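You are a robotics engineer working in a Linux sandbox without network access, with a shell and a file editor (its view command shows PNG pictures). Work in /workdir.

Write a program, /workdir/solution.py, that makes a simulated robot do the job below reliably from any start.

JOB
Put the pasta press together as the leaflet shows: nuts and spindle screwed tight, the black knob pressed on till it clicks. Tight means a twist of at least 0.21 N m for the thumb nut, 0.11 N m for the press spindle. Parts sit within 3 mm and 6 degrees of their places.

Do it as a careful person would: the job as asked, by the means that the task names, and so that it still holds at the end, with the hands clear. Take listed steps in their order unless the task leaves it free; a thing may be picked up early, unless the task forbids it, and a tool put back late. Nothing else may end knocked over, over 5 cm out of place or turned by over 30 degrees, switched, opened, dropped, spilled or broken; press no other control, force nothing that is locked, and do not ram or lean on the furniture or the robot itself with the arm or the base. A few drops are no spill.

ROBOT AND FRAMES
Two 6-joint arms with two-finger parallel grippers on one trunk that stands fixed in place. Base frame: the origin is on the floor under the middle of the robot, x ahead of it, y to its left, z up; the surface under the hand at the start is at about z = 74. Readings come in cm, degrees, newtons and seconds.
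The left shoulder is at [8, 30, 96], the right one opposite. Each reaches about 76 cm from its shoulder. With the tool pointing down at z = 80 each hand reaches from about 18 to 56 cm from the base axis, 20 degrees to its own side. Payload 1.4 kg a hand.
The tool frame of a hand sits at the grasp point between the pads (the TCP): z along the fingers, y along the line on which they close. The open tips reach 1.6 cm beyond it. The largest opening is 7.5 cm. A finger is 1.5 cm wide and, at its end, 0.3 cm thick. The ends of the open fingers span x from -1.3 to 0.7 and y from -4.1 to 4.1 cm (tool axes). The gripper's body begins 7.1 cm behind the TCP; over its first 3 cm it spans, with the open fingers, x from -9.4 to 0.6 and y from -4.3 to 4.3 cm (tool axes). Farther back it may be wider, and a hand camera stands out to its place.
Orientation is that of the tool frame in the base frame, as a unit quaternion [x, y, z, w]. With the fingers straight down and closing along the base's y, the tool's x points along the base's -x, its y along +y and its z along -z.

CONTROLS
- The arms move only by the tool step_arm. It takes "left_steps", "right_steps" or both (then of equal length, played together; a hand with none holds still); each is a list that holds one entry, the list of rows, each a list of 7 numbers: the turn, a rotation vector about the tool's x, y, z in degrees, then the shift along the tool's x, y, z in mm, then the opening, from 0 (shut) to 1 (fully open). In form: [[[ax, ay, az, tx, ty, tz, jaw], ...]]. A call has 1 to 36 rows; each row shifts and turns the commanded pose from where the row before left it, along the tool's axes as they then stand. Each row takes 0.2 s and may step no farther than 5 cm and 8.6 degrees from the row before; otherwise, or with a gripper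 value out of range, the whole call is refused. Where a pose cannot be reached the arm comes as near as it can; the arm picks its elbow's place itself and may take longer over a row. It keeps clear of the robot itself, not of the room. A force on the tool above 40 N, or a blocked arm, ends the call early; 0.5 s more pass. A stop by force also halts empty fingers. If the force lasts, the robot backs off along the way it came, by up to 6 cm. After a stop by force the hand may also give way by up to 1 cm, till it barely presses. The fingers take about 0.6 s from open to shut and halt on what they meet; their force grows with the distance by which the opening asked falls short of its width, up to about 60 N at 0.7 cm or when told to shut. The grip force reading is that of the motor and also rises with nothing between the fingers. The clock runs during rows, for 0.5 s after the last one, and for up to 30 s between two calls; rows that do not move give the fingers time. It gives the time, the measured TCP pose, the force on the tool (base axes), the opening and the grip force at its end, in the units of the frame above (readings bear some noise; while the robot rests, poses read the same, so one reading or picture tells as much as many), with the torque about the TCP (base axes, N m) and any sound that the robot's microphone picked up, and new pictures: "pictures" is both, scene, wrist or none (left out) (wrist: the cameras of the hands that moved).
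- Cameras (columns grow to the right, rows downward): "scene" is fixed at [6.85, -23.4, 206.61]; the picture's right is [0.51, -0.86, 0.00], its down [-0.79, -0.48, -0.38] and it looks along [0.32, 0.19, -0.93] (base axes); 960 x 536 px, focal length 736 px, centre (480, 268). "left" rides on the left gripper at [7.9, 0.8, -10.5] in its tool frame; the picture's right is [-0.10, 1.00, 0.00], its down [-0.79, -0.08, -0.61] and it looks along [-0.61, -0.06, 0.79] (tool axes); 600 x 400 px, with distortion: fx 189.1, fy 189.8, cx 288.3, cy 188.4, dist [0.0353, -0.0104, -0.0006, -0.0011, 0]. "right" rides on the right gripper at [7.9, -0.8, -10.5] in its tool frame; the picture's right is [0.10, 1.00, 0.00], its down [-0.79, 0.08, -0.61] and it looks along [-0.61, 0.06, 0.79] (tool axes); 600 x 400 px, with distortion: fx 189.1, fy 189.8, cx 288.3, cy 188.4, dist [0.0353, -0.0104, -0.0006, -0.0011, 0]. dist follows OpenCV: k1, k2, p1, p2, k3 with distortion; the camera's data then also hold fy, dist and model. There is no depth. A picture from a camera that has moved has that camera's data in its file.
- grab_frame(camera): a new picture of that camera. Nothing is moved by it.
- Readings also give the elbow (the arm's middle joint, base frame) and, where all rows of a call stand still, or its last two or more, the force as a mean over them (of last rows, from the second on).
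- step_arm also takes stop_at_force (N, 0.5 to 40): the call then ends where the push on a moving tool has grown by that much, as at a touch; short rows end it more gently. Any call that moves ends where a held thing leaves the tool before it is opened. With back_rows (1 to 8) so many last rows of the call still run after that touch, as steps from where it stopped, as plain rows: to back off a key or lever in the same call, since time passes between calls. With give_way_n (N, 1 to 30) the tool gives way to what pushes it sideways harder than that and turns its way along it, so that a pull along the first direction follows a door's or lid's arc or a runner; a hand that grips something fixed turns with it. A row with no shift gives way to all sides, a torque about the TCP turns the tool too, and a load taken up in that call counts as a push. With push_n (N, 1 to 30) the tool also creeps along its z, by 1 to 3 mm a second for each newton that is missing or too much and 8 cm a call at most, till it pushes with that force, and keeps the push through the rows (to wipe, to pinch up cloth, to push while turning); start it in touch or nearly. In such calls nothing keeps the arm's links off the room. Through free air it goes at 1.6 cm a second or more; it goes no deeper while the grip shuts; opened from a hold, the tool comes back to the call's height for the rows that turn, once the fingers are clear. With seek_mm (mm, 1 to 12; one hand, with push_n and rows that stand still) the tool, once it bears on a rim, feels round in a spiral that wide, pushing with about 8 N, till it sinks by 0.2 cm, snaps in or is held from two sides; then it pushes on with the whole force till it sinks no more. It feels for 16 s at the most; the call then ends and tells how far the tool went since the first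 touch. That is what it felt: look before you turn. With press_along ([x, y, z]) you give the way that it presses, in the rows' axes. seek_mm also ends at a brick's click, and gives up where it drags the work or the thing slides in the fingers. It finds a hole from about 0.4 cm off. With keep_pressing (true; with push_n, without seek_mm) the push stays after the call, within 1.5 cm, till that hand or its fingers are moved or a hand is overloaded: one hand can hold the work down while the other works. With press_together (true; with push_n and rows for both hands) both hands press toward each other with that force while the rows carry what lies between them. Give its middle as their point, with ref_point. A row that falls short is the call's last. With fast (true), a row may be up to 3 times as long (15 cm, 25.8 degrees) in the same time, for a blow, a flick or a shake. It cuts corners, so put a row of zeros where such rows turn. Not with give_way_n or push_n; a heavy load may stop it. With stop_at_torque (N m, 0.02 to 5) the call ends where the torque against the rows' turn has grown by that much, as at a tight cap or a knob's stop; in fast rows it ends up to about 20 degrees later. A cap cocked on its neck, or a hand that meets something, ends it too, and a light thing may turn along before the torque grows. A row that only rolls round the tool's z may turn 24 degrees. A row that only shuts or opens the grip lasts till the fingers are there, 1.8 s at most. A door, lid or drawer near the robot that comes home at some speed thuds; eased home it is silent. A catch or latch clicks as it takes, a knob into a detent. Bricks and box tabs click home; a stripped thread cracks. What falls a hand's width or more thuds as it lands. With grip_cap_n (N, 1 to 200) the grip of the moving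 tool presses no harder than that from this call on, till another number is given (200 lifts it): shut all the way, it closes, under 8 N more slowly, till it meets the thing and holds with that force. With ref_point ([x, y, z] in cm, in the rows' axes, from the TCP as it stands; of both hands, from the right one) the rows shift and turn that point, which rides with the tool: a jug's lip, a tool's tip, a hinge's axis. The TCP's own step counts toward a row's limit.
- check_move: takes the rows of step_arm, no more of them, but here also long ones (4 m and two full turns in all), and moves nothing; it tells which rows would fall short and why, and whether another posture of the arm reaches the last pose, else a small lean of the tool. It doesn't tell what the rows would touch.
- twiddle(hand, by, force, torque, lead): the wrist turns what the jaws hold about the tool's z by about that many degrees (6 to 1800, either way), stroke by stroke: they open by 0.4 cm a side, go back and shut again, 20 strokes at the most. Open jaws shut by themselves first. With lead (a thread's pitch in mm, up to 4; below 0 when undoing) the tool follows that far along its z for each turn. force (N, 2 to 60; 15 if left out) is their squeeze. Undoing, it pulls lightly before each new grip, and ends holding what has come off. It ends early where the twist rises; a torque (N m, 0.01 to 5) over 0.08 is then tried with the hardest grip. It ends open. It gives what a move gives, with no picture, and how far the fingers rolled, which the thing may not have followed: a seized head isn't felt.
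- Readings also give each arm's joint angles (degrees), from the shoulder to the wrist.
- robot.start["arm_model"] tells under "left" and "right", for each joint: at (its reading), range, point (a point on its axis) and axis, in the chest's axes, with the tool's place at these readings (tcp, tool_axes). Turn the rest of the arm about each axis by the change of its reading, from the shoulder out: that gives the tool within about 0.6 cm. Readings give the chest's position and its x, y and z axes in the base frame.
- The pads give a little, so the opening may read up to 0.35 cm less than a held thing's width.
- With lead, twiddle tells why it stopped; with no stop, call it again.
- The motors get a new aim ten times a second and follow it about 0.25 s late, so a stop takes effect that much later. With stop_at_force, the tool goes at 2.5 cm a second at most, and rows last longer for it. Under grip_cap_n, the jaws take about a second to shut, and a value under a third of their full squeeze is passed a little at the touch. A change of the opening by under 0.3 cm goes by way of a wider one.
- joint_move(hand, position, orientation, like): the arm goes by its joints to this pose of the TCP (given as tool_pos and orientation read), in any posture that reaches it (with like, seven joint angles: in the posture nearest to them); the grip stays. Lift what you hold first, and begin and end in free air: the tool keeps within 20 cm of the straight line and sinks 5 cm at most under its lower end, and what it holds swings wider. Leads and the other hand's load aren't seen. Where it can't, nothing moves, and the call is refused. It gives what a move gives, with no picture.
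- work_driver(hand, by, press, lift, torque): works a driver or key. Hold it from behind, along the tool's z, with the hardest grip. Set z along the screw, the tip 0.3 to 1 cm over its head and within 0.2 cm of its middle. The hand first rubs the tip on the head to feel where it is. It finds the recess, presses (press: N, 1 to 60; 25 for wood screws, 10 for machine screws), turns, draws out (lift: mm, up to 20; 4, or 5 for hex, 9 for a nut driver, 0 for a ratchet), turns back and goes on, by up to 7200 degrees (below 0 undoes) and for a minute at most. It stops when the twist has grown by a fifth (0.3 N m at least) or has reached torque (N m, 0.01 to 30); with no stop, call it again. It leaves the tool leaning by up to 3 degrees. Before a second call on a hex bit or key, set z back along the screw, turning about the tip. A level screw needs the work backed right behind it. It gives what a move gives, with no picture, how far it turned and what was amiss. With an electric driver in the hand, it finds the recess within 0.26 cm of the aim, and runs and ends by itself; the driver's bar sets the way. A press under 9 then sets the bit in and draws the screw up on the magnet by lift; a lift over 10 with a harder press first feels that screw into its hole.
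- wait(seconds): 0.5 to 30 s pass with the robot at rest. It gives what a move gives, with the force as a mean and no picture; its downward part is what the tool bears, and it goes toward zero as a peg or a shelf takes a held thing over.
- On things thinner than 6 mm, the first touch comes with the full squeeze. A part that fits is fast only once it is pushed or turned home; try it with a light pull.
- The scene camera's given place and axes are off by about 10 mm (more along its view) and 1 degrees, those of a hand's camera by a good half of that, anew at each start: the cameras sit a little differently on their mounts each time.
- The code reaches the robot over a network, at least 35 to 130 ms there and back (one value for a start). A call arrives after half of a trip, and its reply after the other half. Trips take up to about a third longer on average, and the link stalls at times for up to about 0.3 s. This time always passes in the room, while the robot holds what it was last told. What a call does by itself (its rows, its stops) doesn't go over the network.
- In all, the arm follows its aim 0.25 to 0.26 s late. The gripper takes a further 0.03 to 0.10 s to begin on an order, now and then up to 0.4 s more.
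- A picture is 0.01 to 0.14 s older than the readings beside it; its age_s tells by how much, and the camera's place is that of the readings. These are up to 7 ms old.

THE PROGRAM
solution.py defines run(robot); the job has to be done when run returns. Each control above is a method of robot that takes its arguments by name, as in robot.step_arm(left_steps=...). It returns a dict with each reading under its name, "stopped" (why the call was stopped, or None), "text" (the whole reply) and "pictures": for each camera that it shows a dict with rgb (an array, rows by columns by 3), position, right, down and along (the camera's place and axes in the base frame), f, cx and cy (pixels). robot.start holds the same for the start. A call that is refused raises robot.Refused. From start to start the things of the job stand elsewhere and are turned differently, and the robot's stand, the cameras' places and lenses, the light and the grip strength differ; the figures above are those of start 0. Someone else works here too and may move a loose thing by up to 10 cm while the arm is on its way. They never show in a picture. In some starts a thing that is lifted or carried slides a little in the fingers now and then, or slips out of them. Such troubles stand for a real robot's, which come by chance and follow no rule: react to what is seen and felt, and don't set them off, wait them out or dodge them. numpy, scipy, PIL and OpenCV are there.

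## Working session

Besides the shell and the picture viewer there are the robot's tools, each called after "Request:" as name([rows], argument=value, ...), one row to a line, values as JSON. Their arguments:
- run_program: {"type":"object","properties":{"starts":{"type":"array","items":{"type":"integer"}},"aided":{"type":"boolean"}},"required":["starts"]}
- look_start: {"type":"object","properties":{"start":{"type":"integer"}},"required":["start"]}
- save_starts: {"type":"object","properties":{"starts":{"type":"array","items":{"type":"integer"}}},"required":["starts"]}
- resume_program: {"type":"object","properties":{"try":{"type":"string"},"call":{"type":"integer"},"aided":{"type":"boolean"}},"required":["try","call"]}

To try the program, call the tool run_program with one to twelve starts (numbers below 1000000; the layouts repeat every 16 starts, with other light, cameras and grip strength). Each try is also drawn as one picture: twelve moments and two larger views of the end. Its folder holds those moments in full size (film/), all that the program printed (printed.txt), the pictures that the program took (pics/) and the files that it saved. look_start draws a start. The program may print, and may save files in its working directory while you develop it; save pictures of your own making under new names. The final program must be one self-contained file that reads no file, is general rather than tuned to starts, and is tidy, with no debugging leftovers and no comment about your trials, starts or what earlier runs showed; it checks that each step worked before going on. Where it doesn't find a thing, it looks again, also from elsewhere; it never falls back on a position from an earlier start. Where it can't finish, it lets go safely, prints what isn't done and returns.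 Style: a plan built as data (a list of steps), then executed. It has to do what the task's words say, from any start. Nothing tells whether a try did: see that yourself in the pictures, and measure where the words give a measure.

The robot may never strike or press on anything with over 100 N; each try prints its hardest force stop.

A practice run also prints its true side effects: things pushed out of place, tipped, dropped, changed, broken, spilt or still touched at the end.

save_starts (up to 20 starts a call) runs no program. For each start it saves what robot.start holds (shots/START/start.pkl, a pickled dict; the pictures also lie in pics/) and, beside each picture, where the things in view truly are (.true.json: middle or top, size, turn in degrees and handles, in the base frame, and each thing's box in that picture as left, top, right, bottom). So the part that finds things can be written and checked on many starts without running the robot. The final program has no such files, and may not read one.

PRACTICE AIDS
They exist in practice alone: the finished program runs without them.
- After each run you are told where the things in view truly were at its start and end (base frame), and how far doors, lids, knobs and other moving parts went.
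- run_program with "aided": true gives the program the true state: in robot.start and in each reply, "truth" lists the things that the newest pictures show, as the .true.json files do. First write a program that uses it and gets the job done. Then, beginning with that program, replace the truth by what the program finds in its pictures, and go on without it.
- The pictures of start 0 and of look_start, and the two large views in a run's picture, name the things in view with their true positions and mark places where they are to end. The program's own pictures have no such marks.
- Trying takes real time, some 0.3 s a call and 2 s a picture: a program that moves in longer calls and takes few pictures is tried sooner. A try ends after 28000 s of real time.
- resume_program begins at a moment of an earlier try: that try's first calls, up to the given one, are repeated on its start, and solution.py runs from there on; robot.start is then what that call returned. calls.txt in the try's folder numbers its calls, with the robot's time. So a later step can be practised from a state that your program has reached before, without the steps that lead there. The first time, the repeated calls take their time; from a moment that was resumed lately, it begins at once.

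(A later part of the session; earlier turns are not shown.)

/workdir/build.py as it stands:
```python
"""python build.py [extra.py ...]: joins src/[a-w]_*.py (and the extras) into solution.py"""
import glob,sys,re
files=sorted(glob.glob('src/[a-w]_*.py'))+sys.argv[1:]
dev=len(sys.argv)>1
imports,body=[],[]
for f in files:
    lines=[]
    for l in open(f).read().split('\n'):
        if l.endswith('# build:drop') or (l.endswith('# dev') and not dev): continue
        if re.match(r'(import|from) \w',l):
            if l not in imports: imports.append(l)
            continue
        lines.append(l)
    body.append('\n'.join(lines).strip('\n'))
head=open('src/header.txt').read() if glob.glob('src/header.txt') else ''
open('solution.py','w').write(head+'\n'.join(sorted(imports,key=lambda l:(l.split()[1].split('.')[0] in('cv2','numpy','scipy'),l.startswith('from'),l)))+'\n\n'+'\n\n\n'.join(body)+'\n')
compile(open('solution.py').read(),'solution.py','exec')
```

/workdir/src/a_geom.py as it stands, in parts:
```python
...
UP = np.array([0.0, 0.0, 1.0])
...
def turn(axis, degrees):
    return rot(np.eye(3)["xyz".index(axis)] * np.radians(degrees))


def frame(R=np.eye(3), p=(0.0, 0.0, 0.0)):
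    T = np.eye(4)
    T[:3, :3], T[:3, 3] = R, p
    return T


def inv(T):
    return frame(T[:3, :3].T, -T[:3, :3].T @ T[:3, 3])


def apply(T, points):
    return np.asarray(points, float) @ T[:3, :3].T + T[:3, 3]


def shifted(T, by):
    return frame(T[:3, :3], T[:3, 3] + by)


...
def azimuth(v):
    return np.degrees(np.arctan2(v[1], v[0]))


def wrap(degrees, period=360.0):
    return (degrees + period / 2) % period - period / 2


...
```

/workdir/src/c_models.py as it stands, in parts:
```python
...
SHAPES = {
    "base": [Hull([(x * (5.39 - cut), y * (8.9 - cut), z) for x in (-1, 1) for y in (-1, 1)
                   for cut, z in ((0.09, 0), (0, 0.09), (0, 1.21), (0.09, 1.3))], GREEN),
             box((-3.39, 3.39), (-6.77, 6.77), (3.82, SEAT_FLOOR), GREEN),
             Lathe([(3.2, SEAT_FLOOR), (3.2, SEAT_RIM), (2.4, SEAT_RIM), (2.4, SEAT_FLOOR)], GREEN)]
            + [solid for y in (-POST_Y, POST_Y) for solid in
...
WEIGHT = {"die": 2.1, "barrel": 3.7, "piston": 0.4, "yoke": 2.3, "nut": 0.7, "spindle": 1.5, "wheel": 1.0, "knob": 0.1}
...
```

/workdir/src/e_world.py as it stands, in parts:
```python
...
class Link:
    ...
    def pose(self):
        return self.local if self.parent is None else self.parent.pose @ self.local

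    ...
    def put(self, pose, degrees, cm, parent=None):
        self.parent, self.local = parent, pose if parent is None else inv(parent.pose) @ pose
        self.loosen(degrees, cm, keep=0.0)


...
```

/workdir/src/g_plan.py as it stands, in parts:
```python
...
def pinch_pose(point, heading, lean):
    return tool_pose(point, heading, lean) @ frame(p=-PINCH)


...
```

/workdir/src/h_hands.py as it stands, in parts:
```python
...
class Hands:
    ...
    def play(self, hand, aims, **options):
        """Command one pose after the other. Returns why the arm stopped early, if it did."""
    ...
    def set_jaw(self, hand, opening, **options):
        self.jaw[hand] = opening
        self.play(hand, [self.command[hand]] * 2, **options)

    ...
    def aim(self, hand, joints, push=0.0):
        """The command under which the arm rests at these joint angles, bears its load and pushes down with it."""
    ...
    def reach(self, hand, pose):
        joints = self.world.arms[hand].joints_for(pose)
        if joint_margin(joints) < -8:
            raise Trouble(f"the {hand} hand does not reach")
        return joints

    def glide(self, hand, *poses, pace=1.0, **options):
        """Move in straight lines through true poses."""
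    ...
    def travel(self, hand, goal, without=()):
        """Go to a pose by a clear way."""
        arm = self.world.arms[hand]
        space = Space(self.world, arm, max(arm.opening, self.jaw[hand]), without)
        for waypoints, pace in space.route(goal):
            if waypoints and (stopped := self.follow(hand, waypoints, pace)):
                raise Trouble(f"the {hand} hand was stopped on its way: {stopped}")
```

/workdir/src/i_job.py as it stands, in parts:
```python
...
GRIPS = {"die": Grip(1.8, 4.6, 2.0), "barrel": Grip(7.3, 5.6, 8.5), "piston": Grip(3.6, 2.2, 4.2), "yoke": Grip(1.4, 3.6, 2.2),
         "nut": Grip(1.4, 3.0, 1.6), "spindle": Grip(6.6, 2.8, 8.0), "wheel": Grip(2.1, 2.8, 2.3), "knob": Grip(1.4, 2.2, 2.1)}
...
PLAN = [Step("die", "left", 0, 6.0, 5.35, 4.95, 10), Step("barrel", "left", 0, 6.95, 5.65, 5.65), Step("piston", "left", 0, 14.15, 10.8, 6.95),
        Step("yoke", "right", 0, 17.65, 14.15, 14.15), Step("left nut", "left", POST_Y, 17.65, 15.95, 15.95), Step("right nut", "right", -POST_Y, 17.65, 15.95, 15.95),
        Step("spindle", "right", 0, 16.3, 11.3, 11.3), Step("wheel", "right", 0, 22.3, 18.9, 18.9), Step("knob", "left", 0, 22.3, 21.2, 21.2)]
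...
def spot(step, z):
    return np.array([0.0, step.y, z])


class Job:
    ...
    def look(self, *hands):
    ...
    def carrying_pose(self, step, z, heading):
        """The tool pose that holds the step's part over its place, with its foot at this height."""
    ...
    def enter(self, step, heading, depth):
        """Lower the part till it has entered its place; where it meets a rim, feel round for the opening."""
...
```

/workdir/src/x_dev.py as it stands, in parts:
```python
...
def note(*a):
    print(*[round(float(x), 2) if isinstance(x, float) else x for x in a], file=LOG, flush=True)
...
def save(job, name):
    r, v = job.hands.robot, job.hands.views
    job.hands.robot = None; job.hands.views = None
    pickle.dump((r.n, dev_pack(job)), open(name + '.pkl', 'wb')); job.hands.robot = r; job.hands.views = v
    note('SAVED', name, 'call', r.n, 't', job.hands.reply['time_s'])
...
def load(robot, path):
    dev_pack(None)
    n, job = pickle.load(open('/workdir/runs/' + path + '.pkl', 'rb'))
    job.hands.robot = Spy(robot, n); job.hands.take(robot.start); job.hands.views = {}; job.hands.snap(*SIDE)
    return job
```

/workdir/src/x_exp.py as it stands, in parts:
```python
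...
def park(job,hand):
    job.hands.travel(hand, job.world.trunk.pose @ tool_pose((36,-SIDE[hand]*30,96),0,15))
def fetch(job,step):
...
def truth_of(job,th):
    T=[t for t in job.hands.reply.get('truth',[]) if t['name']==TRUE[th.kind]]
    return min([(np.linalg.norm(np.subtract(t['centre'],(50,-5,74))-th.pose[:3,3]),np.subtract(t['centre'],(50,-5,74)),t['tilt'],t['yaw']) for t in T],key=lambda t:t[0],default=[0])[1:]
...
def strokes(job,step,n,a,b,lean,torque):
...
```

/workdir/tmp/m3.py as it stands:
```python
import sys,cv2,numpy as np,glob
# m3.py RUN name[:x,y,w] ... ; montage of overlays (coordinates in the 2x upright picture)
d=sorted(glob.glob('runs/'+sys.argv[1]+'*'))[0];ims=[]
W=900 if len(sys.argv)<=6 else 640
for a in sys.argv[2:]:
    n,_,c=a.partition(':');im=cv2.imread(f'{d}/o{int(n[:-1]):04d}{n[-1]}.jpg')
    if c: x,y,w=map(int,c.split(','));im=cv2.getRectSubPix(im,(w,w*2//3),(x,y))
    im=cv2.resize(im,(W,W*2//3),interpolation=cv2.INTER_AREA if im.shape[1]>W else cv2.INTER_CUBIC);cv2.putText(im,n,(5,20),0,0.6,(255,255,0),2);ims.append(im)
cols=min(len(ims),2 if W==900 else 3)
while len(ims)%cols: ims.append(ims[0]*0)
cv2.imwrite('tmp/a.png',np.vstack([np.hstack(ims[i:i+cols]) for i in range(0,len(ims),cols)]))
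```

View /workdir/tmp/leaf.png

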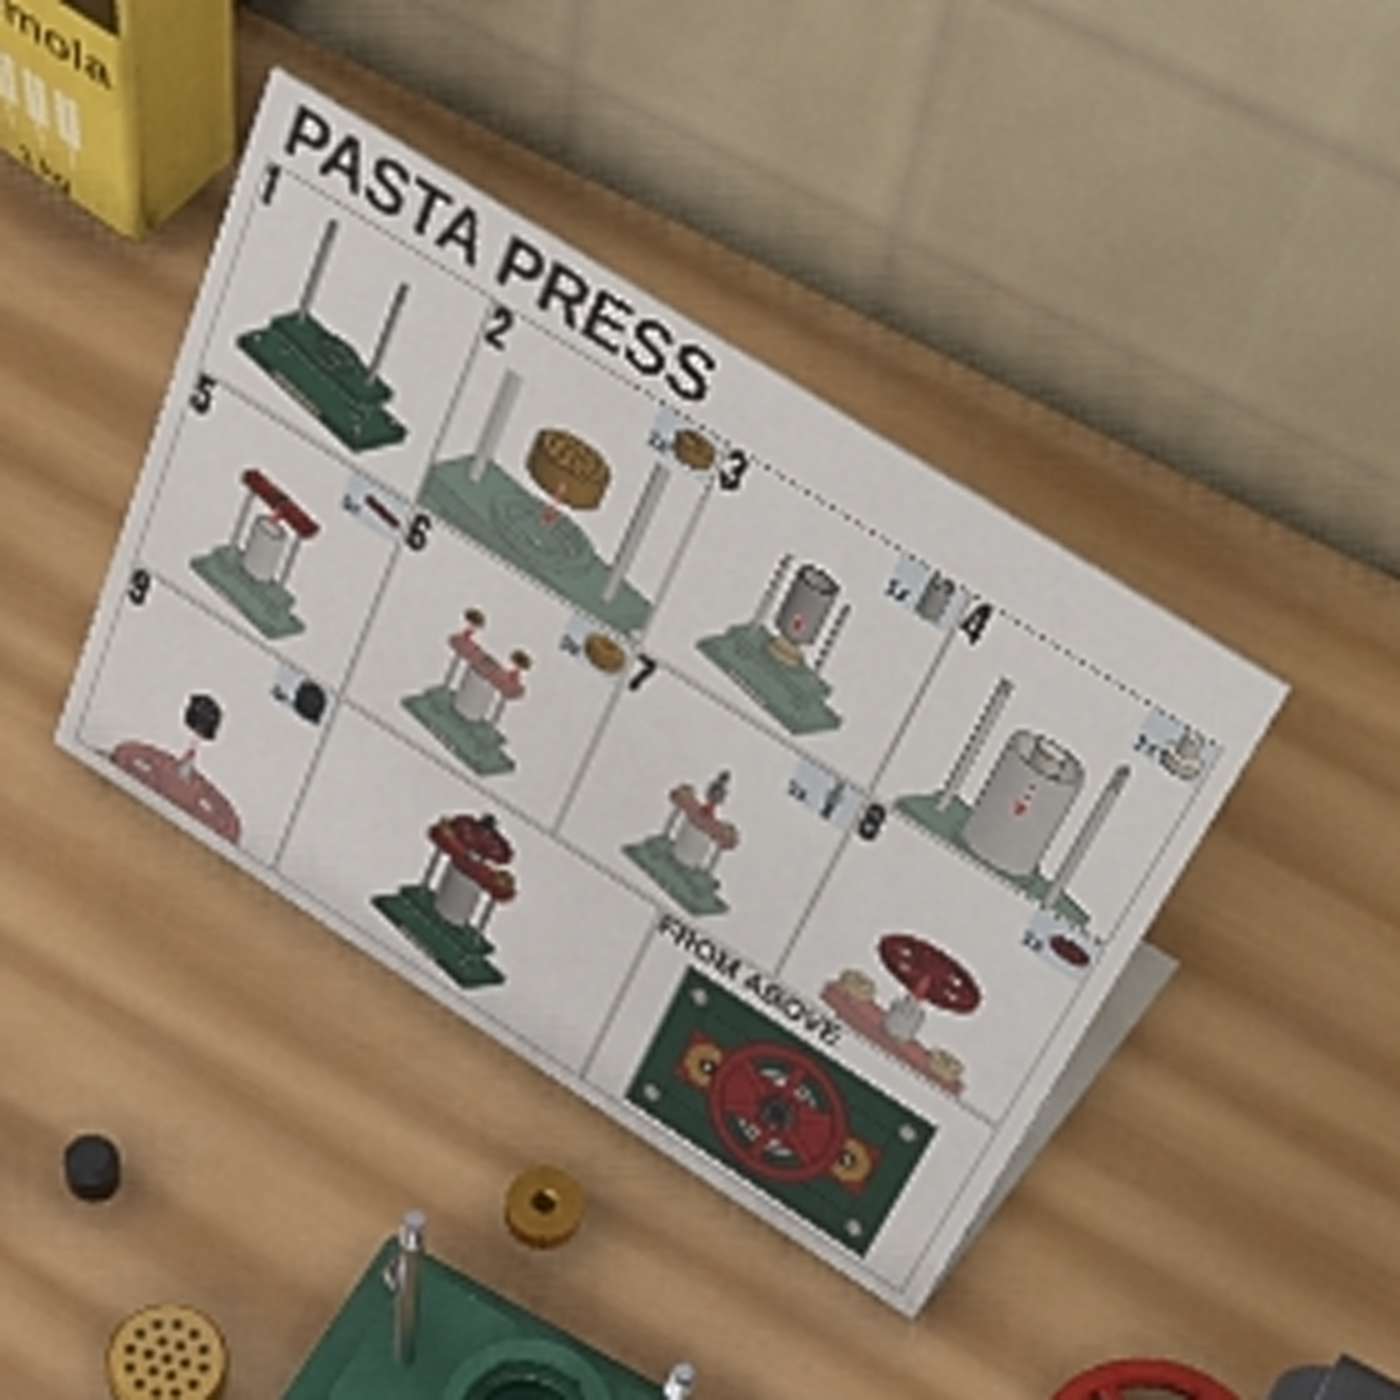

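```bash
cd /workdir && python tmp/m3.py 017 251r 251l 255r 255l; cat shots/0/pics/*scene*.true.json | python -c "
import json,sys
for t in json.load(sys.stdin): print(t)" 2>&1 | cut -c1-400
```

```text
time_s
things
```

View /workdir/tmp/a.png

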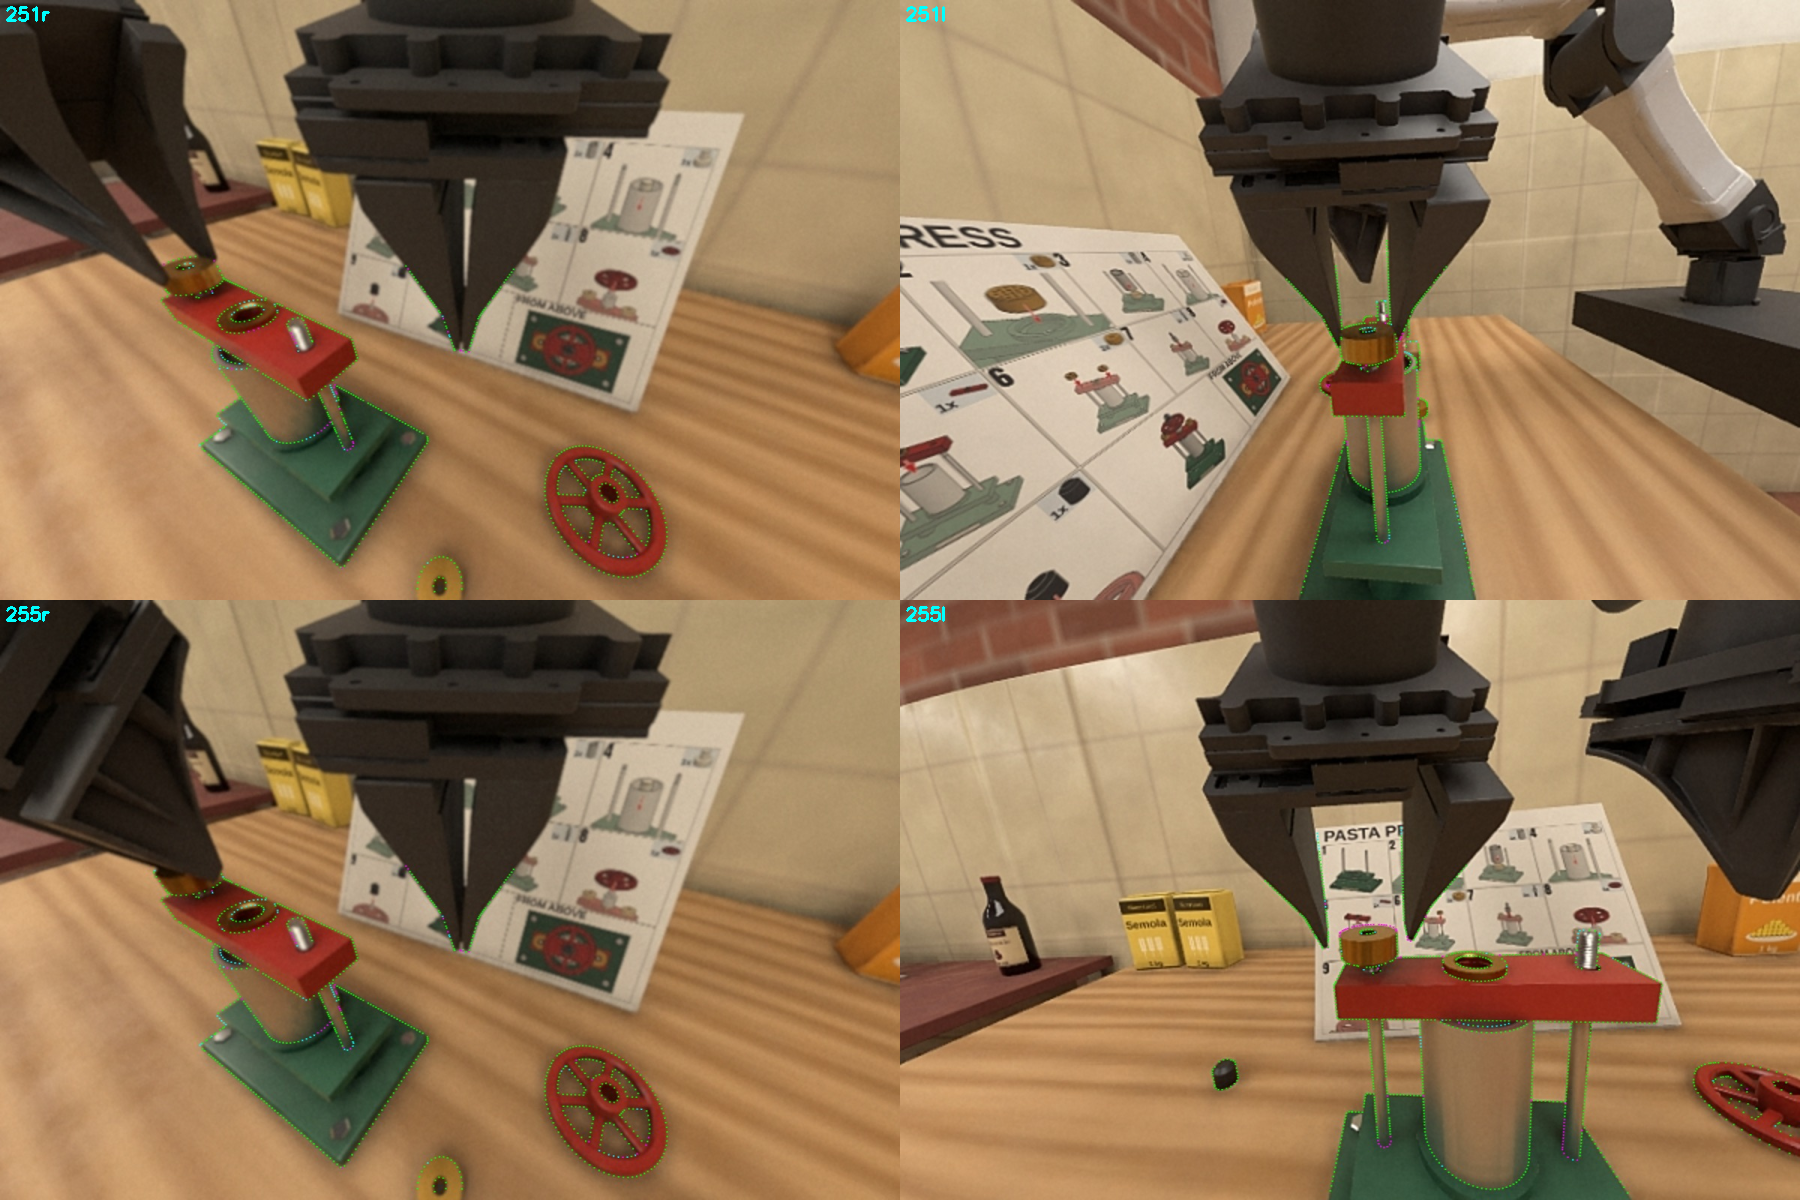

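```bash
cd /workdir && cat > src/x_run.py <<'EOF'
def run(robot):
    job=load(robot,'017_start5/failed')
    for th in job.world.things.values(): th.solids=SHAPES[th.kind]
    try:
        step=PLAN[4];job.hs=10
        strokes(job,step,20,25,-95,40,0.3)
    except Trouble as e: note('FAILED',e)
    save(job,'end')
EOF
python build.py src/x_dev.py src/x_exp.py src/x_run.py
```

```text
(no output)
```

Request:
resume_program(try="017_start5", call=257, aided=true)

```text
start 5: the program ran to its end; ended at 865 s after 123 calls; force stops 0; side effects: pp nut0 is still touched; picture: runs/018_start5/film.png
truly, at the start (base frame, cm): pasta die middle [45.5, 8.4, 75.0], turned -99.0 degrees; press barrel middle [58.1, 26.1, 78.2], turned -92.0 degrees; press piston middle [48.3, 19.0, 76.1], turned -100.0 degrees; press yoke middle [37.1, -16.2, 75.1], turned -87.0 degrees; hand wheel middle [58.1, -29.9, 75.1], turned -92.0 degrees; thumb nut middle [53.9, 10.8, 74.8], turned -85.0 degrees; thumb nut middle [47.0, -20.7, 74.8], turned -72.0 degrees; press spindle middle [48.5, -38.0, 80.3], turned -90.0 degrees; spindle knob middle [59.6, 17.7, 75.0], turned -94.0 degrees; leaflet middle [76.9, -10.2, 87.3], turned -85.0 degrees
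truly, at the end (base frame, cm): press barrel middle [50.1, -5.1, 83.9], turned -87.0 degrees; press piston middle [50.1, -5.0, 83.1], turned -85.0 degrees; press yoke middle [50.0, -5.0, 89.5], turned -90.0 degrees; hand wheel middle [58.1, -29.9, 75.1], turned -92.0 degrees; thumb nut middle [50.0, 0.2, 90.7], turned -118.0 degrees; thumb nut middle [47.0, -20.7, 74.8], turned -72.0 degrees; press spindle middle [48.5, -38.0, 80.3], turned -90.0 degrees; leaflet middle [76.9, -10.2, 87.3], turned -85.0 degrees
```

```bash
cd /workdir && grep -v '^  lean\|settle' runs/018_start5/log.txt | tail -70 | cut -c1-260
```

```text
  #259 {'stop_at_torque': 0.3}  F [-4.3, 1.8, 1.0] M [-0.07, -0.15, 0.03] op 2.68
  #260 look nut [ 0.01  5.24 16.45] [ 0.5 -0.3]  38/40 41/52 base 173/205 184/200 true [ 0.   5.2 16.5] 0 -162.0
stroke 0 None (array([ 0. ,  5.2, 17.3]), 0, -162.0)
  #264 look nut [ 0.    5.23 16.47] [0. 0.]  18/21 45/73 base 177/204 203/239 true [ 0.   5.2 16.5] 0 -163.0
  #267 {'stop_at_torque': 0.3}  F [-4.6, -0.2, 0.2] M [0.05, -0.14, 0.03] op 2.85
  #268 look nut [ 0.02  5.24 16.4 ] [ 0.2 -0.1]  41/42 27/54 base 175/201 178/198 true [ 0.   5.2 16.4] 0 76.0
stroke 1 None (array([ 0. ,  5.2, 17.2]), 0, 76.0)
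  #272 look nut [ 0.01  5.23 16.43] [0. 0.]  19/23 35/67 base 174/200 208/244 true [ 0.   5.2 16.4] 0 76.0
  #275 {'stop_at_torque': 0.3}  F [-5.5, 0.6, 0.4] M [0.11, -0.14, 0.03] op 2.88
  #276 look nut [ 0.02  5.24 16.36] [ 0.1 -0.5]  34/37 35/58 base 178/206 186/206 true [ 0.   5.2 16.4] 0 -43.0
stroke 2 None (array([ 0. ,  5.2, 17.2]), 0, -43.0)
  #280 look nut [ 0.    5.23 16.39] [0. 0.]  18/22 39/67 base 180/208 207/242 true [ 0.   5.2 16.4] 0 -43.0
  #283 {'stop_at_torque': 0.3}  F [-5.4, 0.6, 1.7] M [-0.01, -0.37, 0.01] op 2.69
  #284 look nut [ 0.02  5.23 16.32] [-0.1 -0.6]  33/35 31/49 base 178/207 185/203 true [ 0.   5.2 16.3] 0 -163.0
stroke 3 None (array([ 0. ,  5.2, 17.1]), 0, -163.0)
  #288 look nut [ 0.02  5.23 16.35] [0. 0.]  18/22 42/70 base 178/211 199/243 true [ 0.   5.2 16.3] 0 -163.0
  #291 {'stop_at_torque': 0.3}  F [-3.3, 0.3, 1.2] M [0.09, -0.09, 0.01] op 2.85
  #292 look nut [ 0.01  5.2  16.29] [ 0.  -0.2]  35/40 32/51 base 180/211 183/196 true [ 0.   5.2 16.3] 0 76.0
stroke 4 None (array([ 0. ,  5.2, 17.1]), 0, 76.0)
  #296 look nut [ 0.01  5.23 16.31] [0. 0.]  20/23 43/67 base 179/210 214/242 true [ 0.   5.2 16.3] 0 76.0
  #299 {'stop_at_torque': 0.3}  F [-5.9, 0.8, -0.1] M [-0.09, -0.16, 0.02] op 2.87
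  #300 look nut [ 0.01  5.23 16.24] [ 0.4 -0.3]  30/39 31/48 base 175/204 188/202 true [ 0.   5.2 16.3] 0 -44.0
stroke 5 None (array([ 0. ,  5.2, 17.1]), 0, -44.0)
  #304 look nut [-0.    5.23 16.28] [0. 0.]  18/20 34/68 base 176/205 208/244 true [ 0.   5.2 16.3] 0 -44.0
  #307 {'stop_at_torque': 0.3}  F [-3.9, 1.4, 1.3] M [0.05, -0.04, -0.01] op 2.68
  #308 look nut [-0.02  5.22 16.22] [ 0.4 -0.4]  29/34 30/43 base 177/205 180/198 true [ 0.   5.2 16.2] 0 -162.0
stroke 6 None (array([ 0. ,  5.2, 17. ]), 0, -162.0)
  #312 look nut [-0.    5.22 16.25] [0. 0.]  22/23 36/62 base 179/207 210/246 true [ 0.   5.2 16.2] 0 -162.0
  #315 {'stop_at_torque': 0.3}  F [-6.1, 2.3, 0.3] M [-0.12, -0.37, 0.05] op 2.85
  #316 look nut [ 0.02  5.19 16.18] [-0.3  0.2]  33/40 29/51 base 179/205 183/206 true [ 0.   5.2 16.2] 0 76.0
stroke 7 None (array([ 0. ,  5.2, 17. ]), 0, 76.0)
  #320 look nut [ 0.    5.23 16.2 ] [0. 0.]  22/24 35/65 base 177/207 203/244 true [ 0.   5.2 16.2] 0 75.0
  #323 {'stop_at_torque': 0.3}  F [-3.7, 1.2, 1.1] M [0.02, -0.08, 0.09] op 2.88
  #324 look nut [ 0.    5.19 16.13] [ 0.1 -0.1]  31/39 25/52 base 176/206 185/202 true [ 0.   5.2 16.1] 0 -43.0
stroke 8 None (array([ 0. ,  5.2, 16.9]), 0, -43.0)
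  #328 look nut [ 0.02  5.23 16.15] [0. 0.]  23/25 34/64 base 180/208 210/248 true [ 0.   5.2 16.1] 0 -44.0
  #331 {'stop_at_torque': 0.3}  F [-5.3, 0.3, 0.6] M [0.15, -0.15, 0.05] op 2.7
  #332 look nut [-0.    5.24 16.08] [ 0.3 -0.3]  26/33 26/50 base 178/206 195/211 true [ 0.   5.2 16.1] 0 -163.0
stroke 9 None (array([ 0. ,  5.2, 16.9]), 0, -163.0)
  #336 look nut [ 0.01  5.23 16.13] [0. 0.]  22/26 41/70 base 177/206 208/248 true [ 0.   5.2 16.1] 0 -163.0
  #339 {'stop_at_torque': 0.3}  F [-4.6, 0.6, 0.6] M [0.03, -0.07, 0.08] op 2.85
  #340 look nut [ 0.01  5.21 16.05] [0.1 0. ]  27/32 26/52 base 180/208 190/205 true [ 0.   5.2 16.1] 0 76.0
stroke 10 None (array([ 0. ,  5.2, 16.9]), 0, 76.0)
  #344 look nut [-0.    5.25 16.08] [0. 0.]  19/23 38/69 base 180/206 215/253 true [ 0.   5.2 16.1] 0 75.0
  #347 {'stop_at_torque': 0.3}  F [-3.8, 0.6, 1.5] M [0.01, -0.15, 0.02] op 2.88
  #348 look nut [ 0.01  5.25 16.02] [ 0.3 -0.4]  26/34 38/41 base 179/208 185/210 true [ 0.   5.2 16. ] 0 -44.0
stroke 11 None (array([ 0. ,  5.2, 16.8]), 0, -44.0)
  #352 look nut [ 0.01  5.24 16.05] [0. 0.]  23/26 39/60 base 181/208 202/248 true [ 0.   5.2 16. ] 0 -44.0
  #355 {'stop_at_torque': 0.3}  F [-4.4, 0.6, 0.7] M [-0.09, -0.21, 0.03] op 2.68
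  #356 look nut [-0.    5.17 16.  ] [0.4 0.2]  25/31 28/42 base 181/212 189/213 true [ 0.   5.2 16. ] 0 -162.0
stroke 12 None (array([ 0. ,  5.2, 16.8]), 0, -162.0)
  #360 look nut [-0.    5.21 16.  ] [0. 0.]  21/22 36/62 base 177/206 198/262 true [ 0.   5.2 16. ] 0 -163.0
  #363 {'stop_at_torque': 0.3}  F [-2.8, 0.0, 0.8] M [0.01, -0.1, 0.02] op 2.85
  #364 look nut [-0.03  5.08 15.99] [0.6 0.8]  26/33 30/41 base 178/211 184/209 true [ 0.   5.2 15.9] 0 76.0
stroke 13 None (array([ 0. ,  5.2, 16.7]), 0, 76.0)
  #368 look nut [-0.    5.21 15.99] [0. 0.]  21/23 33/61 base 175/206 210/258 true [ 0.   5.2 15.9] 0 76.0
  #371 {'stop_at_torque': 0.3}  F [-3.3, -0.5, 0.9] M [0.05, 0.0, 0.03] op 2.87
  #372 look nut [-0.01  5.17 15.91] [ 0.1 -0.1]  27/35 33/41 base 180/212 184/206 true [ 0.   5.2 15.9] 0 -43.0
stroke 14 None (array([ 0. ,  5.2, 16.7]), 0, -43.0)
  #376 look nut [ 0.    5.22 15.93] [0. 0.]  22/24 28/56 base 178/209 215/264 true [ 0.   5.2 15.9] 0 -43.0
  #379 {'stop_at_torque': 0.3} stopped in row 17 (left hand): the torque grew by the amount asked; the commanded pose is now the measured one F [-1.1, 0.0, 2.1] M [0.04, -0.29, 0.02] op 2.7
  #380 look nut [-0.01  5.25 15.92] [ 1.2 -0.9]  15/19 20/39 base 186/217 189/210 true [ 0.   5.2 15.9] 0 -118.0
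stroke 15 stopped in row 17 (left hand): the torque grew by the amount asked; the commanded pose is now the measured one (array([ 0. ,  5.2, 16.7]), 0, -118.0)
SAVED end call 380 t 865.0
```

```bash
cd /workdir && cat > src/x_run.py <<'EOF'
def run(robot):
    job=load(robot,'018_start5/end')
    try:
        step=PLAN[4];H=job.hands;w=job.world;arm=w.arms['left'];th=w.things[step.part]
        for t in H.reply['truth']: note(t)
        P=arm.tool.pose;C=frame(p=spot(step,0))
        for a in list(range(1,16))+list(range(17,36,2)):
            H.play('left',[H.aim('left',H.reach('left',C@frame(turn('z',-a))@inv(C)@P))]*3,pictures='wrist')
            r=H.reply;F=np.array(r['left_contact_force']);M=np.array(r['left_ft_torque'])
            note(a,F,M,'axis',(M+np.cross((arm.tool.pose[:3,3]-spot(step,17))/100,F))[2],'hd',azimuth(arm.tool.pose[:3,1])-90,r['left_opening'],truth_of(job,th),[l for l in r['text'].split('\n') if 'sound' in l or 'crack' in l])
    except Trouble as e: note('FAILED',e)
    save(job,'end')
EOF
python build.py src/x_dev.py src/x_exp.py src/x_run.py
```

```text
(no output)
```

Request:
resume_program(try="018_start5", call=380, aided=true)

```text
start 5: the program ran to its end; ended at 895 s after 26 calls; force stops 0; side effects: pp nut0 is still touched; picture: runs/019_start5/film.png
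truly, at the start (base frame, cm): pasta die middle [45.5, 8.4, 75.0], turned -99.0 degrees; press barrel middle [58.1, 26.1, 78.2], turned -92.0 degrees; press piston middle [48.3, 19.0, 76.1], turned -100.0 degrees; press yoke middle [37.1, -16.2, 75.1], turned -87.0 degrees; hand wheel middle [58.1, -29.9, 75.1], turned -92.0 degrees; thumb nut middle [53.9, 10.8, 74.8], turned -85.0 degrees; thumb nut middle [47.0, -20.7, 74.8], turned -72.0 degrees; press spindle middle [48.5, -38.0, 80.3], turned -90.0 degrees; spindle knob middle [59.6, 17.7, 75.0], turned -94.0 degrees; leaflet middle [76.9, -10.2, 87.3], turned -85.0 degrees
truly, at the end (base frame, cm): press barrel middle [50.1, -5.1, 83.9], turned -87.0 degrees; press piston middle [50.1, -5.0, 83.1], turned -85.0 degrees; press yoke middle [50.0, -5.0, 89.5], turned -90.0 degrees; hand wheel middle [58.1, -29.9, 75.1], turned -92.0 degrees; thumb nut middle [50.0, 0.2, 90.7], turned -151.0 degrees; thumb nut middle [47.0, -20.7, 74.8], turned -72.0 degrees; leaflet middle [76.9, -10.2, 87.3], turned -85.0 degrees
```

```bash
cd /workdir && grep -v '^  lean\|settle' runs/019_start5/log.txt | tail -70 | cut -c1-300
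```

```text
{'name': 'press barrel', 'centre': [50.1, -5.1, 83.9], 'size': [5.6, 5.6, 8.5], 'yaw': -87.0, 'tilt': 0, 'foot_top_z': [79.7, 88.2]}
{'name': 'press piston', 'centre': [50.1, -5.0, 83.1], 'size': [4.6, 4.6, 4.2], 'yaw': -85.0, 'tilt': 0, 'foot_top_z': [81.0, 85.2]}
{'name': 'press yoke', 'centre': [50.0, -5.0, 89.5], 'size': [13.8, 3.6, 2.2], 'yaw': -90.0, 'tilt': 5, 'foot_top_z': [87.8, 91.2]}
{'name': 'hand wheel', 'centre': [58.1, -29.9, 75.1], 'size': [9.4, 9.4, 2.3], 'yaw': -92.0, 'tilt': 0, 'foot_top_z': [74.0, 76.3]}
{'name': 'thumb nut', 'centre': [50.0, 0.2, 90.7], 'size': [3.0, 3.0, 1.6], 'yaw': -118.0, 'tilt': 0, 'foot_top_z': [89.9, 91.5]}
{'name': 'thumb nut', 'centre': [47.0, -20.7, 74.8], 'size': [3.0, 3.0, 1.6], 'yaw': -72.0, 'tilt': 0, 'foot_top_z': [74.0, 75.6]}
{'name': 'press spindle', 'centre': [48.5, -38.0, 80.3], 'size': [2.8, 2.8, 11.0], 'yaw': -90.0, 'tilt': 0, 'foot_top_z': [74.8, 85.8]}
{'name': 'spindle knob', 'centre': [59.6, 17.7, 75.0], 'size': [2.2, 2.2, 2.1], 'yaw': -94.0, 'tilt': 0, 'foot_top_z': [74.0, 76.1]}
{'name': 'leaflet', 'centre': [76.9, -10.2, 87.3], 'size': [42.0, 19.3, 26.5], 'yaw': -85.0, 'tilt': 0, 'foot_top_z': [74.0, 100.5]}
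1 [-1.5 -0.2 -1. ] [ 0.01 -0.04  0.04] axis 0.05 hd -50.71 2.7 (array([ 0. ,  5.2, 16.7]), 0, -118.0) []
2 [ 0.3  0.  -1.4] [0.18 0.13 0.1 ] axis 0.1 hd -51.27 2.7 (array([ 0. ,  5.2, 16.7]), 0, -119.0) []
3 [-1.5 -1.6 -2.7] [0.13 0.08 0.11] axis 0.13 hd -52.3 2.7 (array([ 0. ,  5.2, 16.7]), 0, -120.0) []
4 [ 0.1 -2.1 -2.2] [0.19 0.15 0.09] axis 0.1 hd -53.1 2.7 (array([ 0. ,  5.2, 16.7]), 0, -120.0) []
5 [-0.9 -1.1 -2.7] [0.18 0.15 0.11] axis 0.12 hd -54.01 2.7 (array([ 0. ,  5.2, 16.7]), 0, -121.0) []
6 [-2.4 -0.2 -2. ] [-0.06 -0.13  0.1 ] axis 0.12 hd -55.22 2.7 (array([ 0. ,  5.2, 16.7]), 0, -122.0) []
7 [-1.6  1.1 -2.5] [-0.13 -0.08  0.12] axis 0.13 hd -56.45 2.7 (array([ 0. ,  5.2, 16.7]), 0, -124.0) []
8 [-1.  -0.3 -2.3] [0.18 0.08 0.14] axis 0.15 hd -56.86 2.7 (array([ 0. ,  5.2, 16.7]), 0, -124.0) []
9 [-1.3 -0.2 -1.3] [0.16 0.09 0.15] axis 0.16 hd -57.96 2.7 (array([ 0. ,  5.2, 16.7]), 0, -125.0) []
10 [-0.5 -0.7  0.1] [0.21 0.12 0.13] axis 0.14 hd -58.77 2.7 (array([ 0. ,  5.2, 16.7]), 0, -126.0) []
11 [-1.6 -0.7  0.4] [0.08 0.1  0.13] axis 0.15 hd -60.0 2.71 (array([ 0. ,  5.2, 16.7]), 0, -127.0) []
12 [-1.   0.3  0. ] [0.06 0.13 0.15] axis 0.16 hd -60.71 2.71 (array([ 0. ,  5.2, 16.7]), 0, -128.0) []
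13 [-1.2  0.4  0. ] [-0.05  0.04  0.14] axis 0.15 hd -61.97 2.71 (array([ 0. ,  5.2, 16.7]), 0, -129.0) []
14 [-2.6 -1.1 -0.1] [0.15 0.13 0.12] axis 0.15 hd -62.79 2.71 (array([ 0. ,  5.2, 16.7]), 0, -130.0) []
15 [-1.2 -1.   0.4] [0.12 0.1  0.11] axis 0.12 hd -64.12 2.71 (array([ 0. ,  5.2, 16.7]), 0, -131.0) []
17 [-0.1 -1.1 -0.3] [0.1  0.15 0.12] axis 0.13 hd -66.11 2.71 (array([ 0. ,  5.2, 16.7]), 0, -133.0) []
19 [-1.6 -0.9 -0.5] [0.02 0.09 0.15] axis 0.17 hd -67.97 2.71 (array([ 0. ,  5.2, 16.7]), 0, -135.0) []
21 [-1.7 -1.2  0.1] [0.13 0.15 0.13] axis 0.15 hd -69.91 2.71 (array([ 0. ,  5.2, 16.7]), 0, -137.0) []
23 [-1.4 -0.6  0.3] [-0.08  0.03  0.16] axis 0.17 hd -72.14 2.71 (array([ 0. ,  5.2, 16.7]), 0, -139.0) []
25 [-0.6 -1.   0.3] [ 0.25 -0.02 -0.01] axis -0.0 hd -74.61 2.71 (array([ 0. ,  5.2, 16.7]), 0, -142.0) []
27 [-1.7 -0.8 -0.3] [0.19 0.11 0.11] axis 0.13 hd -76.23 2.71 (array([ 0. ,  5.2, 16.7]), 0, -143.0) []
29 [-2.7  0.1 -0.4] [-0.09 -0.02  0.11] axis 0.13 hd -78.26 2.71 (array([ 0. ,  5.2, 16.7]), 0, -145.0) []
31 [ 0.3 -0.9  0.6] [ 0.1  -0.11  0.12] axis 0.12 hd -80.7 2.71 (array([ 0. ,  5.2, 16.7]), 0, -148.0) []
33 [-2.3 -1.1  0.5] [0.13 0.14 0.05] axis 0.07 hd -82.33 2.71 (array([ 0. ,  5.2, 16.7]), 0, -149.0) []
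35 [-2.6  0.1 -0.7] [0.06 0.08 0.11] axis 0.13 hd -84.07 2.71 (array([ 0. ,  5.2, 16.7]), 0, -151.0) []
SAVED end call 406 t 895.1
```

```bash
cd /workdir && cat > tmp/tr.py <<'EOF'
import pickle,sys,glob
d=sorted(glob.glob('/workdir/runs/'+sys.argv[1]+'*'))[0]
f=open(d+'/calls.pkl','rb');last=None
while True:
    try: n,kw,r=pickle.load(f)
    except EOFError: break
    if 'pictures' not in kw: continue
    s=[(t['name'][-6:],t['centre'],t['tilt'],t['yaw'],t['foot_top_z']) for t in r.get('truth',[]) if any(k in t['name'] for k in sys.argv[2:]) and t['centre'][2]>78]
    if s!=last: print(n,*s)
    last=s
EOF
python tmp/tr.py 018 yoke nut; python tmp/tr.py 019 yoke nut | tail -3;python tmp/m3.py 018 360l:600,500,600 368l:600,500,600 376l:600,500,600 364r:350,400,500 372r:350,400,500 380r:350,400,500
```

```text
258 ('s yoke', [50.0, -5.1, 89.3], 0, -90.0, [88.2, 90.4]) ('mb nut', [50.0, 0.2, 91.3], 0, -57.0, [90.5, 92.1])
260 ('s yoke', [50.0, -5.1, 89.3], 0, -90.0, [88.2, 90.4]) ('mb nut', [50.0, 0.2, 91.3], 0, -162.0, [90.5, 92.1])
264 ('s yoke', [50.0, -5.1, 89.3], 0, -90.0, [88.2, 90.4]) ('mb nut', [50.0, 0.2, 91.3], 0, -163.0, [90.5, 92.1])
268 ('s yoke', [50.0, -5.1, 89.3], 0, -90.0, [88.2, 90.4]) ('mb nut', [50.0, 0.2, 91.2], 0, 76.0, [90.4, 92.0])
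276 ('s yoke', [50.0, -5.1, 89.3], 0, -90.0, [88.2, 90.4]) ('mb nut', [50.0, 0.2, 91.2], 0, -43.0, [90.4, 92.0])
284 ('s yoke', [50.0, -5.1, 89.3], 0, -90.0, [88.2, 90.4]) ('mb nut', [50.0, 0.2, 91.1], 0, -163.0, [90.3, 91.9])
292 ('s yoke', [50.0, -5.1, 89.3], 0, -90.0, [88.2, 90.4]) ('mb nut', [50.0, 0.2, 91.1], 0, 76.0, [90.3, 91.9])
300 ('s yoke', [50.0, -5.1, 89.3], 0, -90.0, [88.2, 90.4]) ('mb nut', [50.0, 0.2, 91.1], 0, -44.0, [90.3, 91.9])
308 ('s yoke', [50.0, -5.1, 89.3], 0, -90.0, [88.2, 90.4]) ('mb nut', [50.0, 0.2, 91.0], 0, -162.0, [90.2, 91.8])
316 ('s yoke', [50.0, -5.1, 89.3], 0, -90.0, [88.2, 90.4]) ('mb nut', [50.0, 0.2, 91.0], 0, 76.0, [90.2, 91.8])
320 ('s yoke', [50.0, -5.1, 89.3], 0, -90.0, [88.2, 90.4]) ('mb nut', [50.0, 0.2, 91.0], 0, 75.0, [90.2, 91.8])
324 ('s yoke', [50.0, -5.1, 89.3], 0, -90.0, [88.2, 90.4]) ('mb nut', [50.0, 0.2, 90.9], 0, -43.0, [90.1, 91.7])
328 ('s yoke', [50.0, -5.1, 89.3], 0, -90.0, [88.2, 90.4]) ('mb nut', [50.0, 0.2, 90.9], 0, -44.0, [90.1, 91.7])
332 ('s yoke', [50.0, -5.1, 89.3], 0, -90.0, [88.2, 90.4]) ('mb nut', [50.0, 0.2, 90.9], 0, -163.0, [90.1, 91.7])
340 ('s yoke', [50.0, -5.1, 89.3], 0, -90.0, [88.2, 90.4]) ('mb nut', [50.0, 0.2, 90.9], 0, 76.0, [90.1, 91.7])
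344 ('s yoke', [50.0, -5.1, 89.3], 0, -90.0, [88.2, 90.4]) ('mb nut', [50.0, 0.2, 90.9], 0, 75.0, [90.1, 91.7])
348 ('s yoke', [50.0, -5.1, 89.3], 0, -90.0, [88.2, 90.4]) ('mb nut', [50.0, 0.2, 90.8], 0, -44.0, [90.0, 91.6])
356 ('s yoke', [50.0, -5.1, 89.3], 1, -90.0, [88.1, 90.5]) ('mb nut', [50.0, 0.2, 90.8], 0, -162.0, [90.0, 91.6])
360 ('s yoke', [50.0, -5.1, 89.3], 1, -90.0, [88.1, 90.5]) ('mb nut', [50.0, 0.2, 90.8], 0, -163.0, [90.0, 91.6])
364 ('s yoke', [50.0, -5.0, 89.4], 2, -90.0, [88.0, 90.8]) ('mb nut', [50.0, 0.2, 90.7], 0, 76.0, [89.9, 91.5])
372 ('s yoke', [50.0, -5.0, 89.5], 4, -90.0, [87.9, 91.1]) ('mb nut', [50.0, 0.2, 90.7], 0, -43.0, [89.9, 91.5])
380 ('s yoke', [50.0, -5.0, 89.5], 5, -90.0, [87.8, 91.2]) ('mb nut', [50.0, 0.2, 90.7], 0, -118.0, [89.9, 91.5])
404 ('s yoke', [50.0, -5.0, 89.5], 5, -90.0, [87.8, 91.3]) ('mb nut', [50.0, 0.2, 90.7], 0, -148.0, [89.8, 91.5])
405 ('s yoke', [50.0, -5.0, 89.5], 5, -90.0, [87.8, 91.3]) ('mb nut', [50.0, 0.2, 90.7], 0, -149.0, [89.8, 91.5])
406 ('s yoke', [50.0, -5.0, 89.5], 5, -90.0, [87.8, 91.3]) ('mb nut', [50.0, 0.2, 90.7], 0, -151.0, [89.8, 91.5])
```

View /workdir/tmp/a.png

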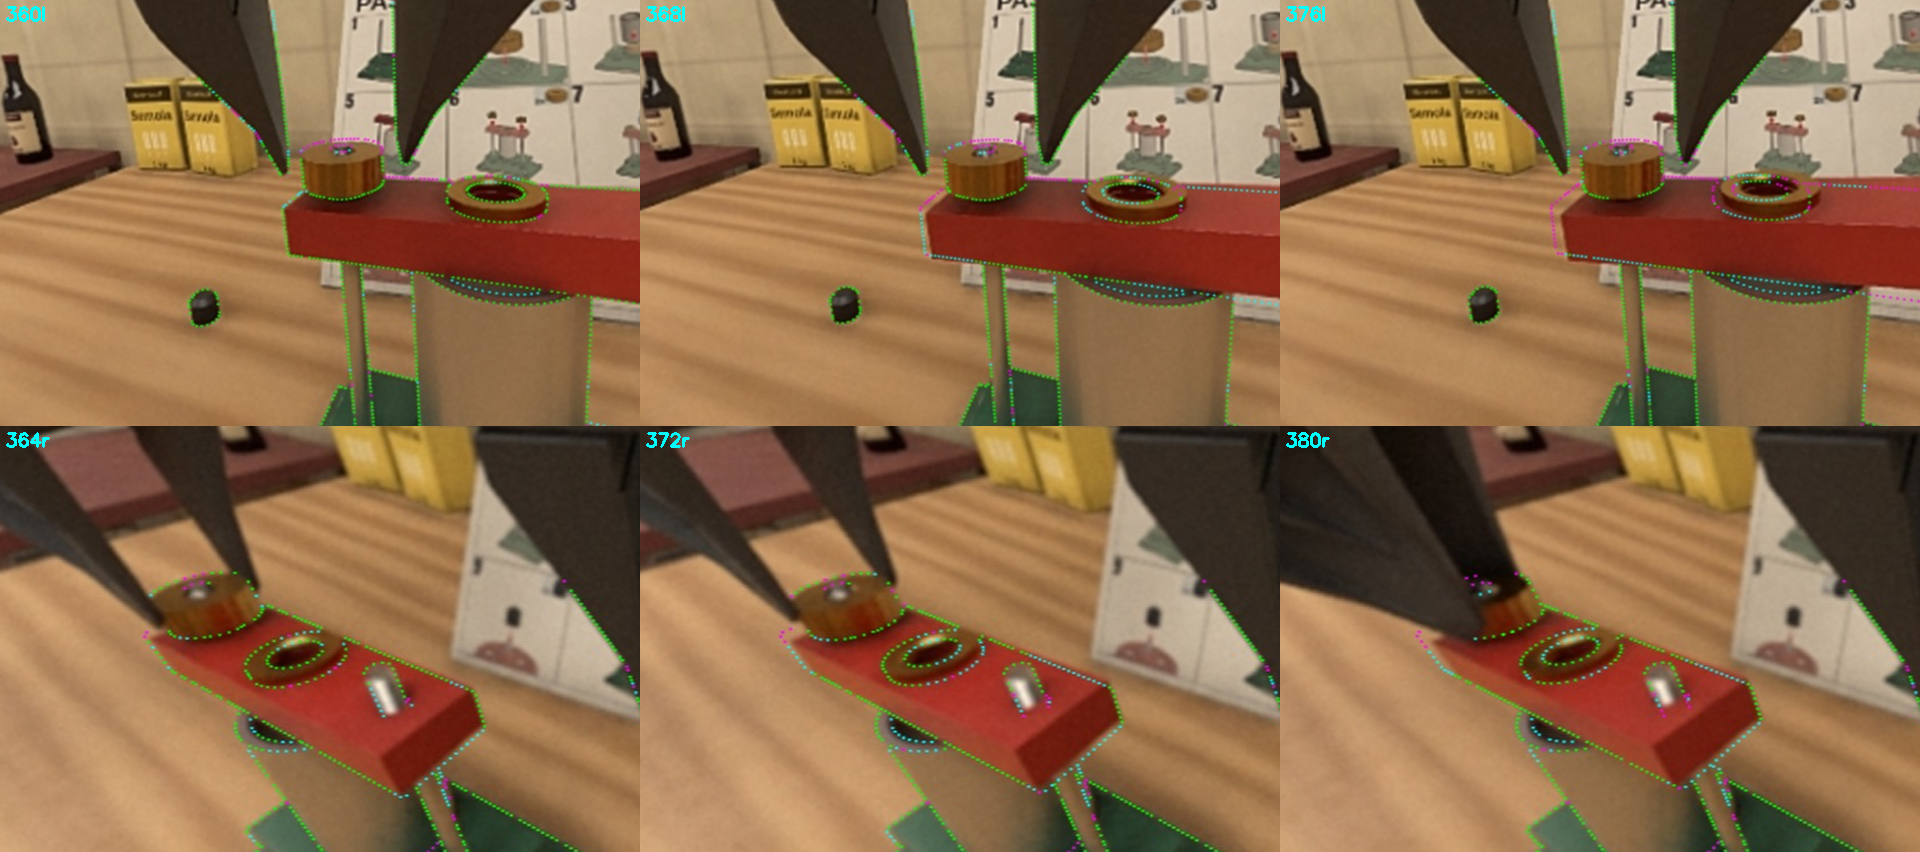

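```bash
cd /workdir && cat >> src/x_exp.py <<'EOF'
def about(step,pose,by,pitch=0.0):
    C=frame(p=spot(step,0));return C@frame(turn('z',by),UP*pitch*by/360)@inv(C)@pose
def arc(step,pose,by,pitch=0.0):
    return [about(step,pose,a,pitch) for a in np.linspace(0,by,2+int(abs(by)/10))[1:]]
def twist_felt(job,step):
    r=job.hands.reply;h=step.hand
    return (r[h+'_ft_torque']+np.cross((job.world.arms[h].tool.pose[:3,3]-spot(step,0))/100,r[h+'_contact_force']))[2]
def heading_of(P): return azimuth(P[:3,1])-90
def regrip(job,step,a,lean):
    H=job.hands;w=job.world;th=w.things[step.part];h=step.hand;arm=w.arms[h];g=GRIPS[th.kind]
    H.set_jaw(h,g.width+1.2)
    hd=a+wrap(heading_of(arm.tool.pose)-a)
    H.glide(h,*[pinch_pose(apply(th.pose,g.height*UP),x,lean) for x in np.linspace(hd,a,12)]);job.look(h)
    H.glide(h,pinch_pose(apply(th.pose,g.height*UP),a,lean),pace=0.2)
def run_down(job,step,a,b,lean,until,torque,pitch,n=40):
    H=job.hands;w=job.world;th=w.things[step.part];h=step.hand;arm=w.arms[h];g=GRIPS[th.kind]
    for k in range(n):
        by=-((heading_of(arm.tool.pose)-b)%360)
        st=H.glide(h,*arc(step,arm.tool.pose,by,pitch),pace=0.6,push=WEIGHT[th.kind]+2,stop_at_torque=torque)
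        th.put(frame(p=spot(step,th.pose[2,3]+(pitch*by/360 if th.parent is None else 0))),0,(0.02,0.02,0.05))
        note('stroke',k,st,twist_felt(job,step))
        if st: return True
        regrip(job,step,a,lean)
        if th.pose[2,3]<until: return False
        H.set_jaw(h,0)
def probe(job,step,angles,most):
    H=job.hands;w=job.world;th=w.things[step.part];h=step.hand;arm=w.arms[h];P=arm.tool.pose
    for a in angles:
        H.play(h,[H.aim(h,H.reach(h,about(step,P,-a)))]*3,**({'pictures':'wrist'} if a%4==0 else {}))
        r=H.reply
        note(a,r[h+'_contact_force'],r[h+'_ft_torque'],'axis',twist_felt(job,step),'hd',heading_of(arm.tool.pose),r[h+'_opening'],truth_of(job,th),truth_of(job,w.things['yoke'])[1:],[l for l in r['text'].split('\n') if 'sound' in l or 'crack' in l])
        if twist_felt(job,step)>most: break
def leave(job,step):
    H=job.hands;h=step.hand;arm=job.world.arms[h]
    H.glide(h,arm.tool.pose);H.set_jaw(h,GRIPS[job.world.things[step.part].kind].width+1.2)
    H.glide(h,shifted(arm.tool.pose,3*UP));park(job,h)
def take_hold(job,step,a,lean):
    H=job.hands;w=job.world;th=job.focus=w.things[step.part];h=step.hand;g=GRIPS[th.kind]
    H.set_jaw(h,g.width+1.6)
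    H.travel(h,pinch_pose(apply(th.pose,(g.height+2.5)*UP),a,lean))
    for up in (0.8,0,0):
        job.look(h);H.glide(h,pinch_pose(apply(th.pose,(g.height+up)*UP),a,lean),pace=0.3)
    H.set_jaw(h,0)
EOF
cat > src/x_run.py <<'EOF'
def run(robot):
    job=load(robot,'017_start5/failed')
    for th in job.world.things.values(): th.solids=SHAPES[th.kind]
    try:
        L,R=PLAN[4:6]
        run_down(job,L,25,-95,40,16.1,0.3,0.125);leave(job,L);save(job,'left_down')
        fetch(job,R);job.enter(R,job.hs,0.65)
        job.hands.glide('right',job.carrying_pose(R,16.4,job.hs),pace=0.2,quiver=0.4);job.look('left','right')
        run_down(job,R,95,-40,40,15.7,0.25,0.125);job.look('left','right');save(job,'right_stop')
        probe(job,R,range(1,21),0.4);leave(job,R)
        take_hold(job,L,25,40);run_down(job,L,25,-95,40,15.7,0.25,0.125);save(job,'left_stop')
        probe(job,L,range(1,21),0.4);leave(job,L)
        save(job,'nuts_done')
        take_hold(job,R,60,40);probe(job,R,range(1,41),2.0)
    except Trouble as e: note('FAILED',e)
    save(job,'end')
EOF
python build.py src/x_dev.py src/x_exp.py src/x_run.py
```

```text
(no output)
```

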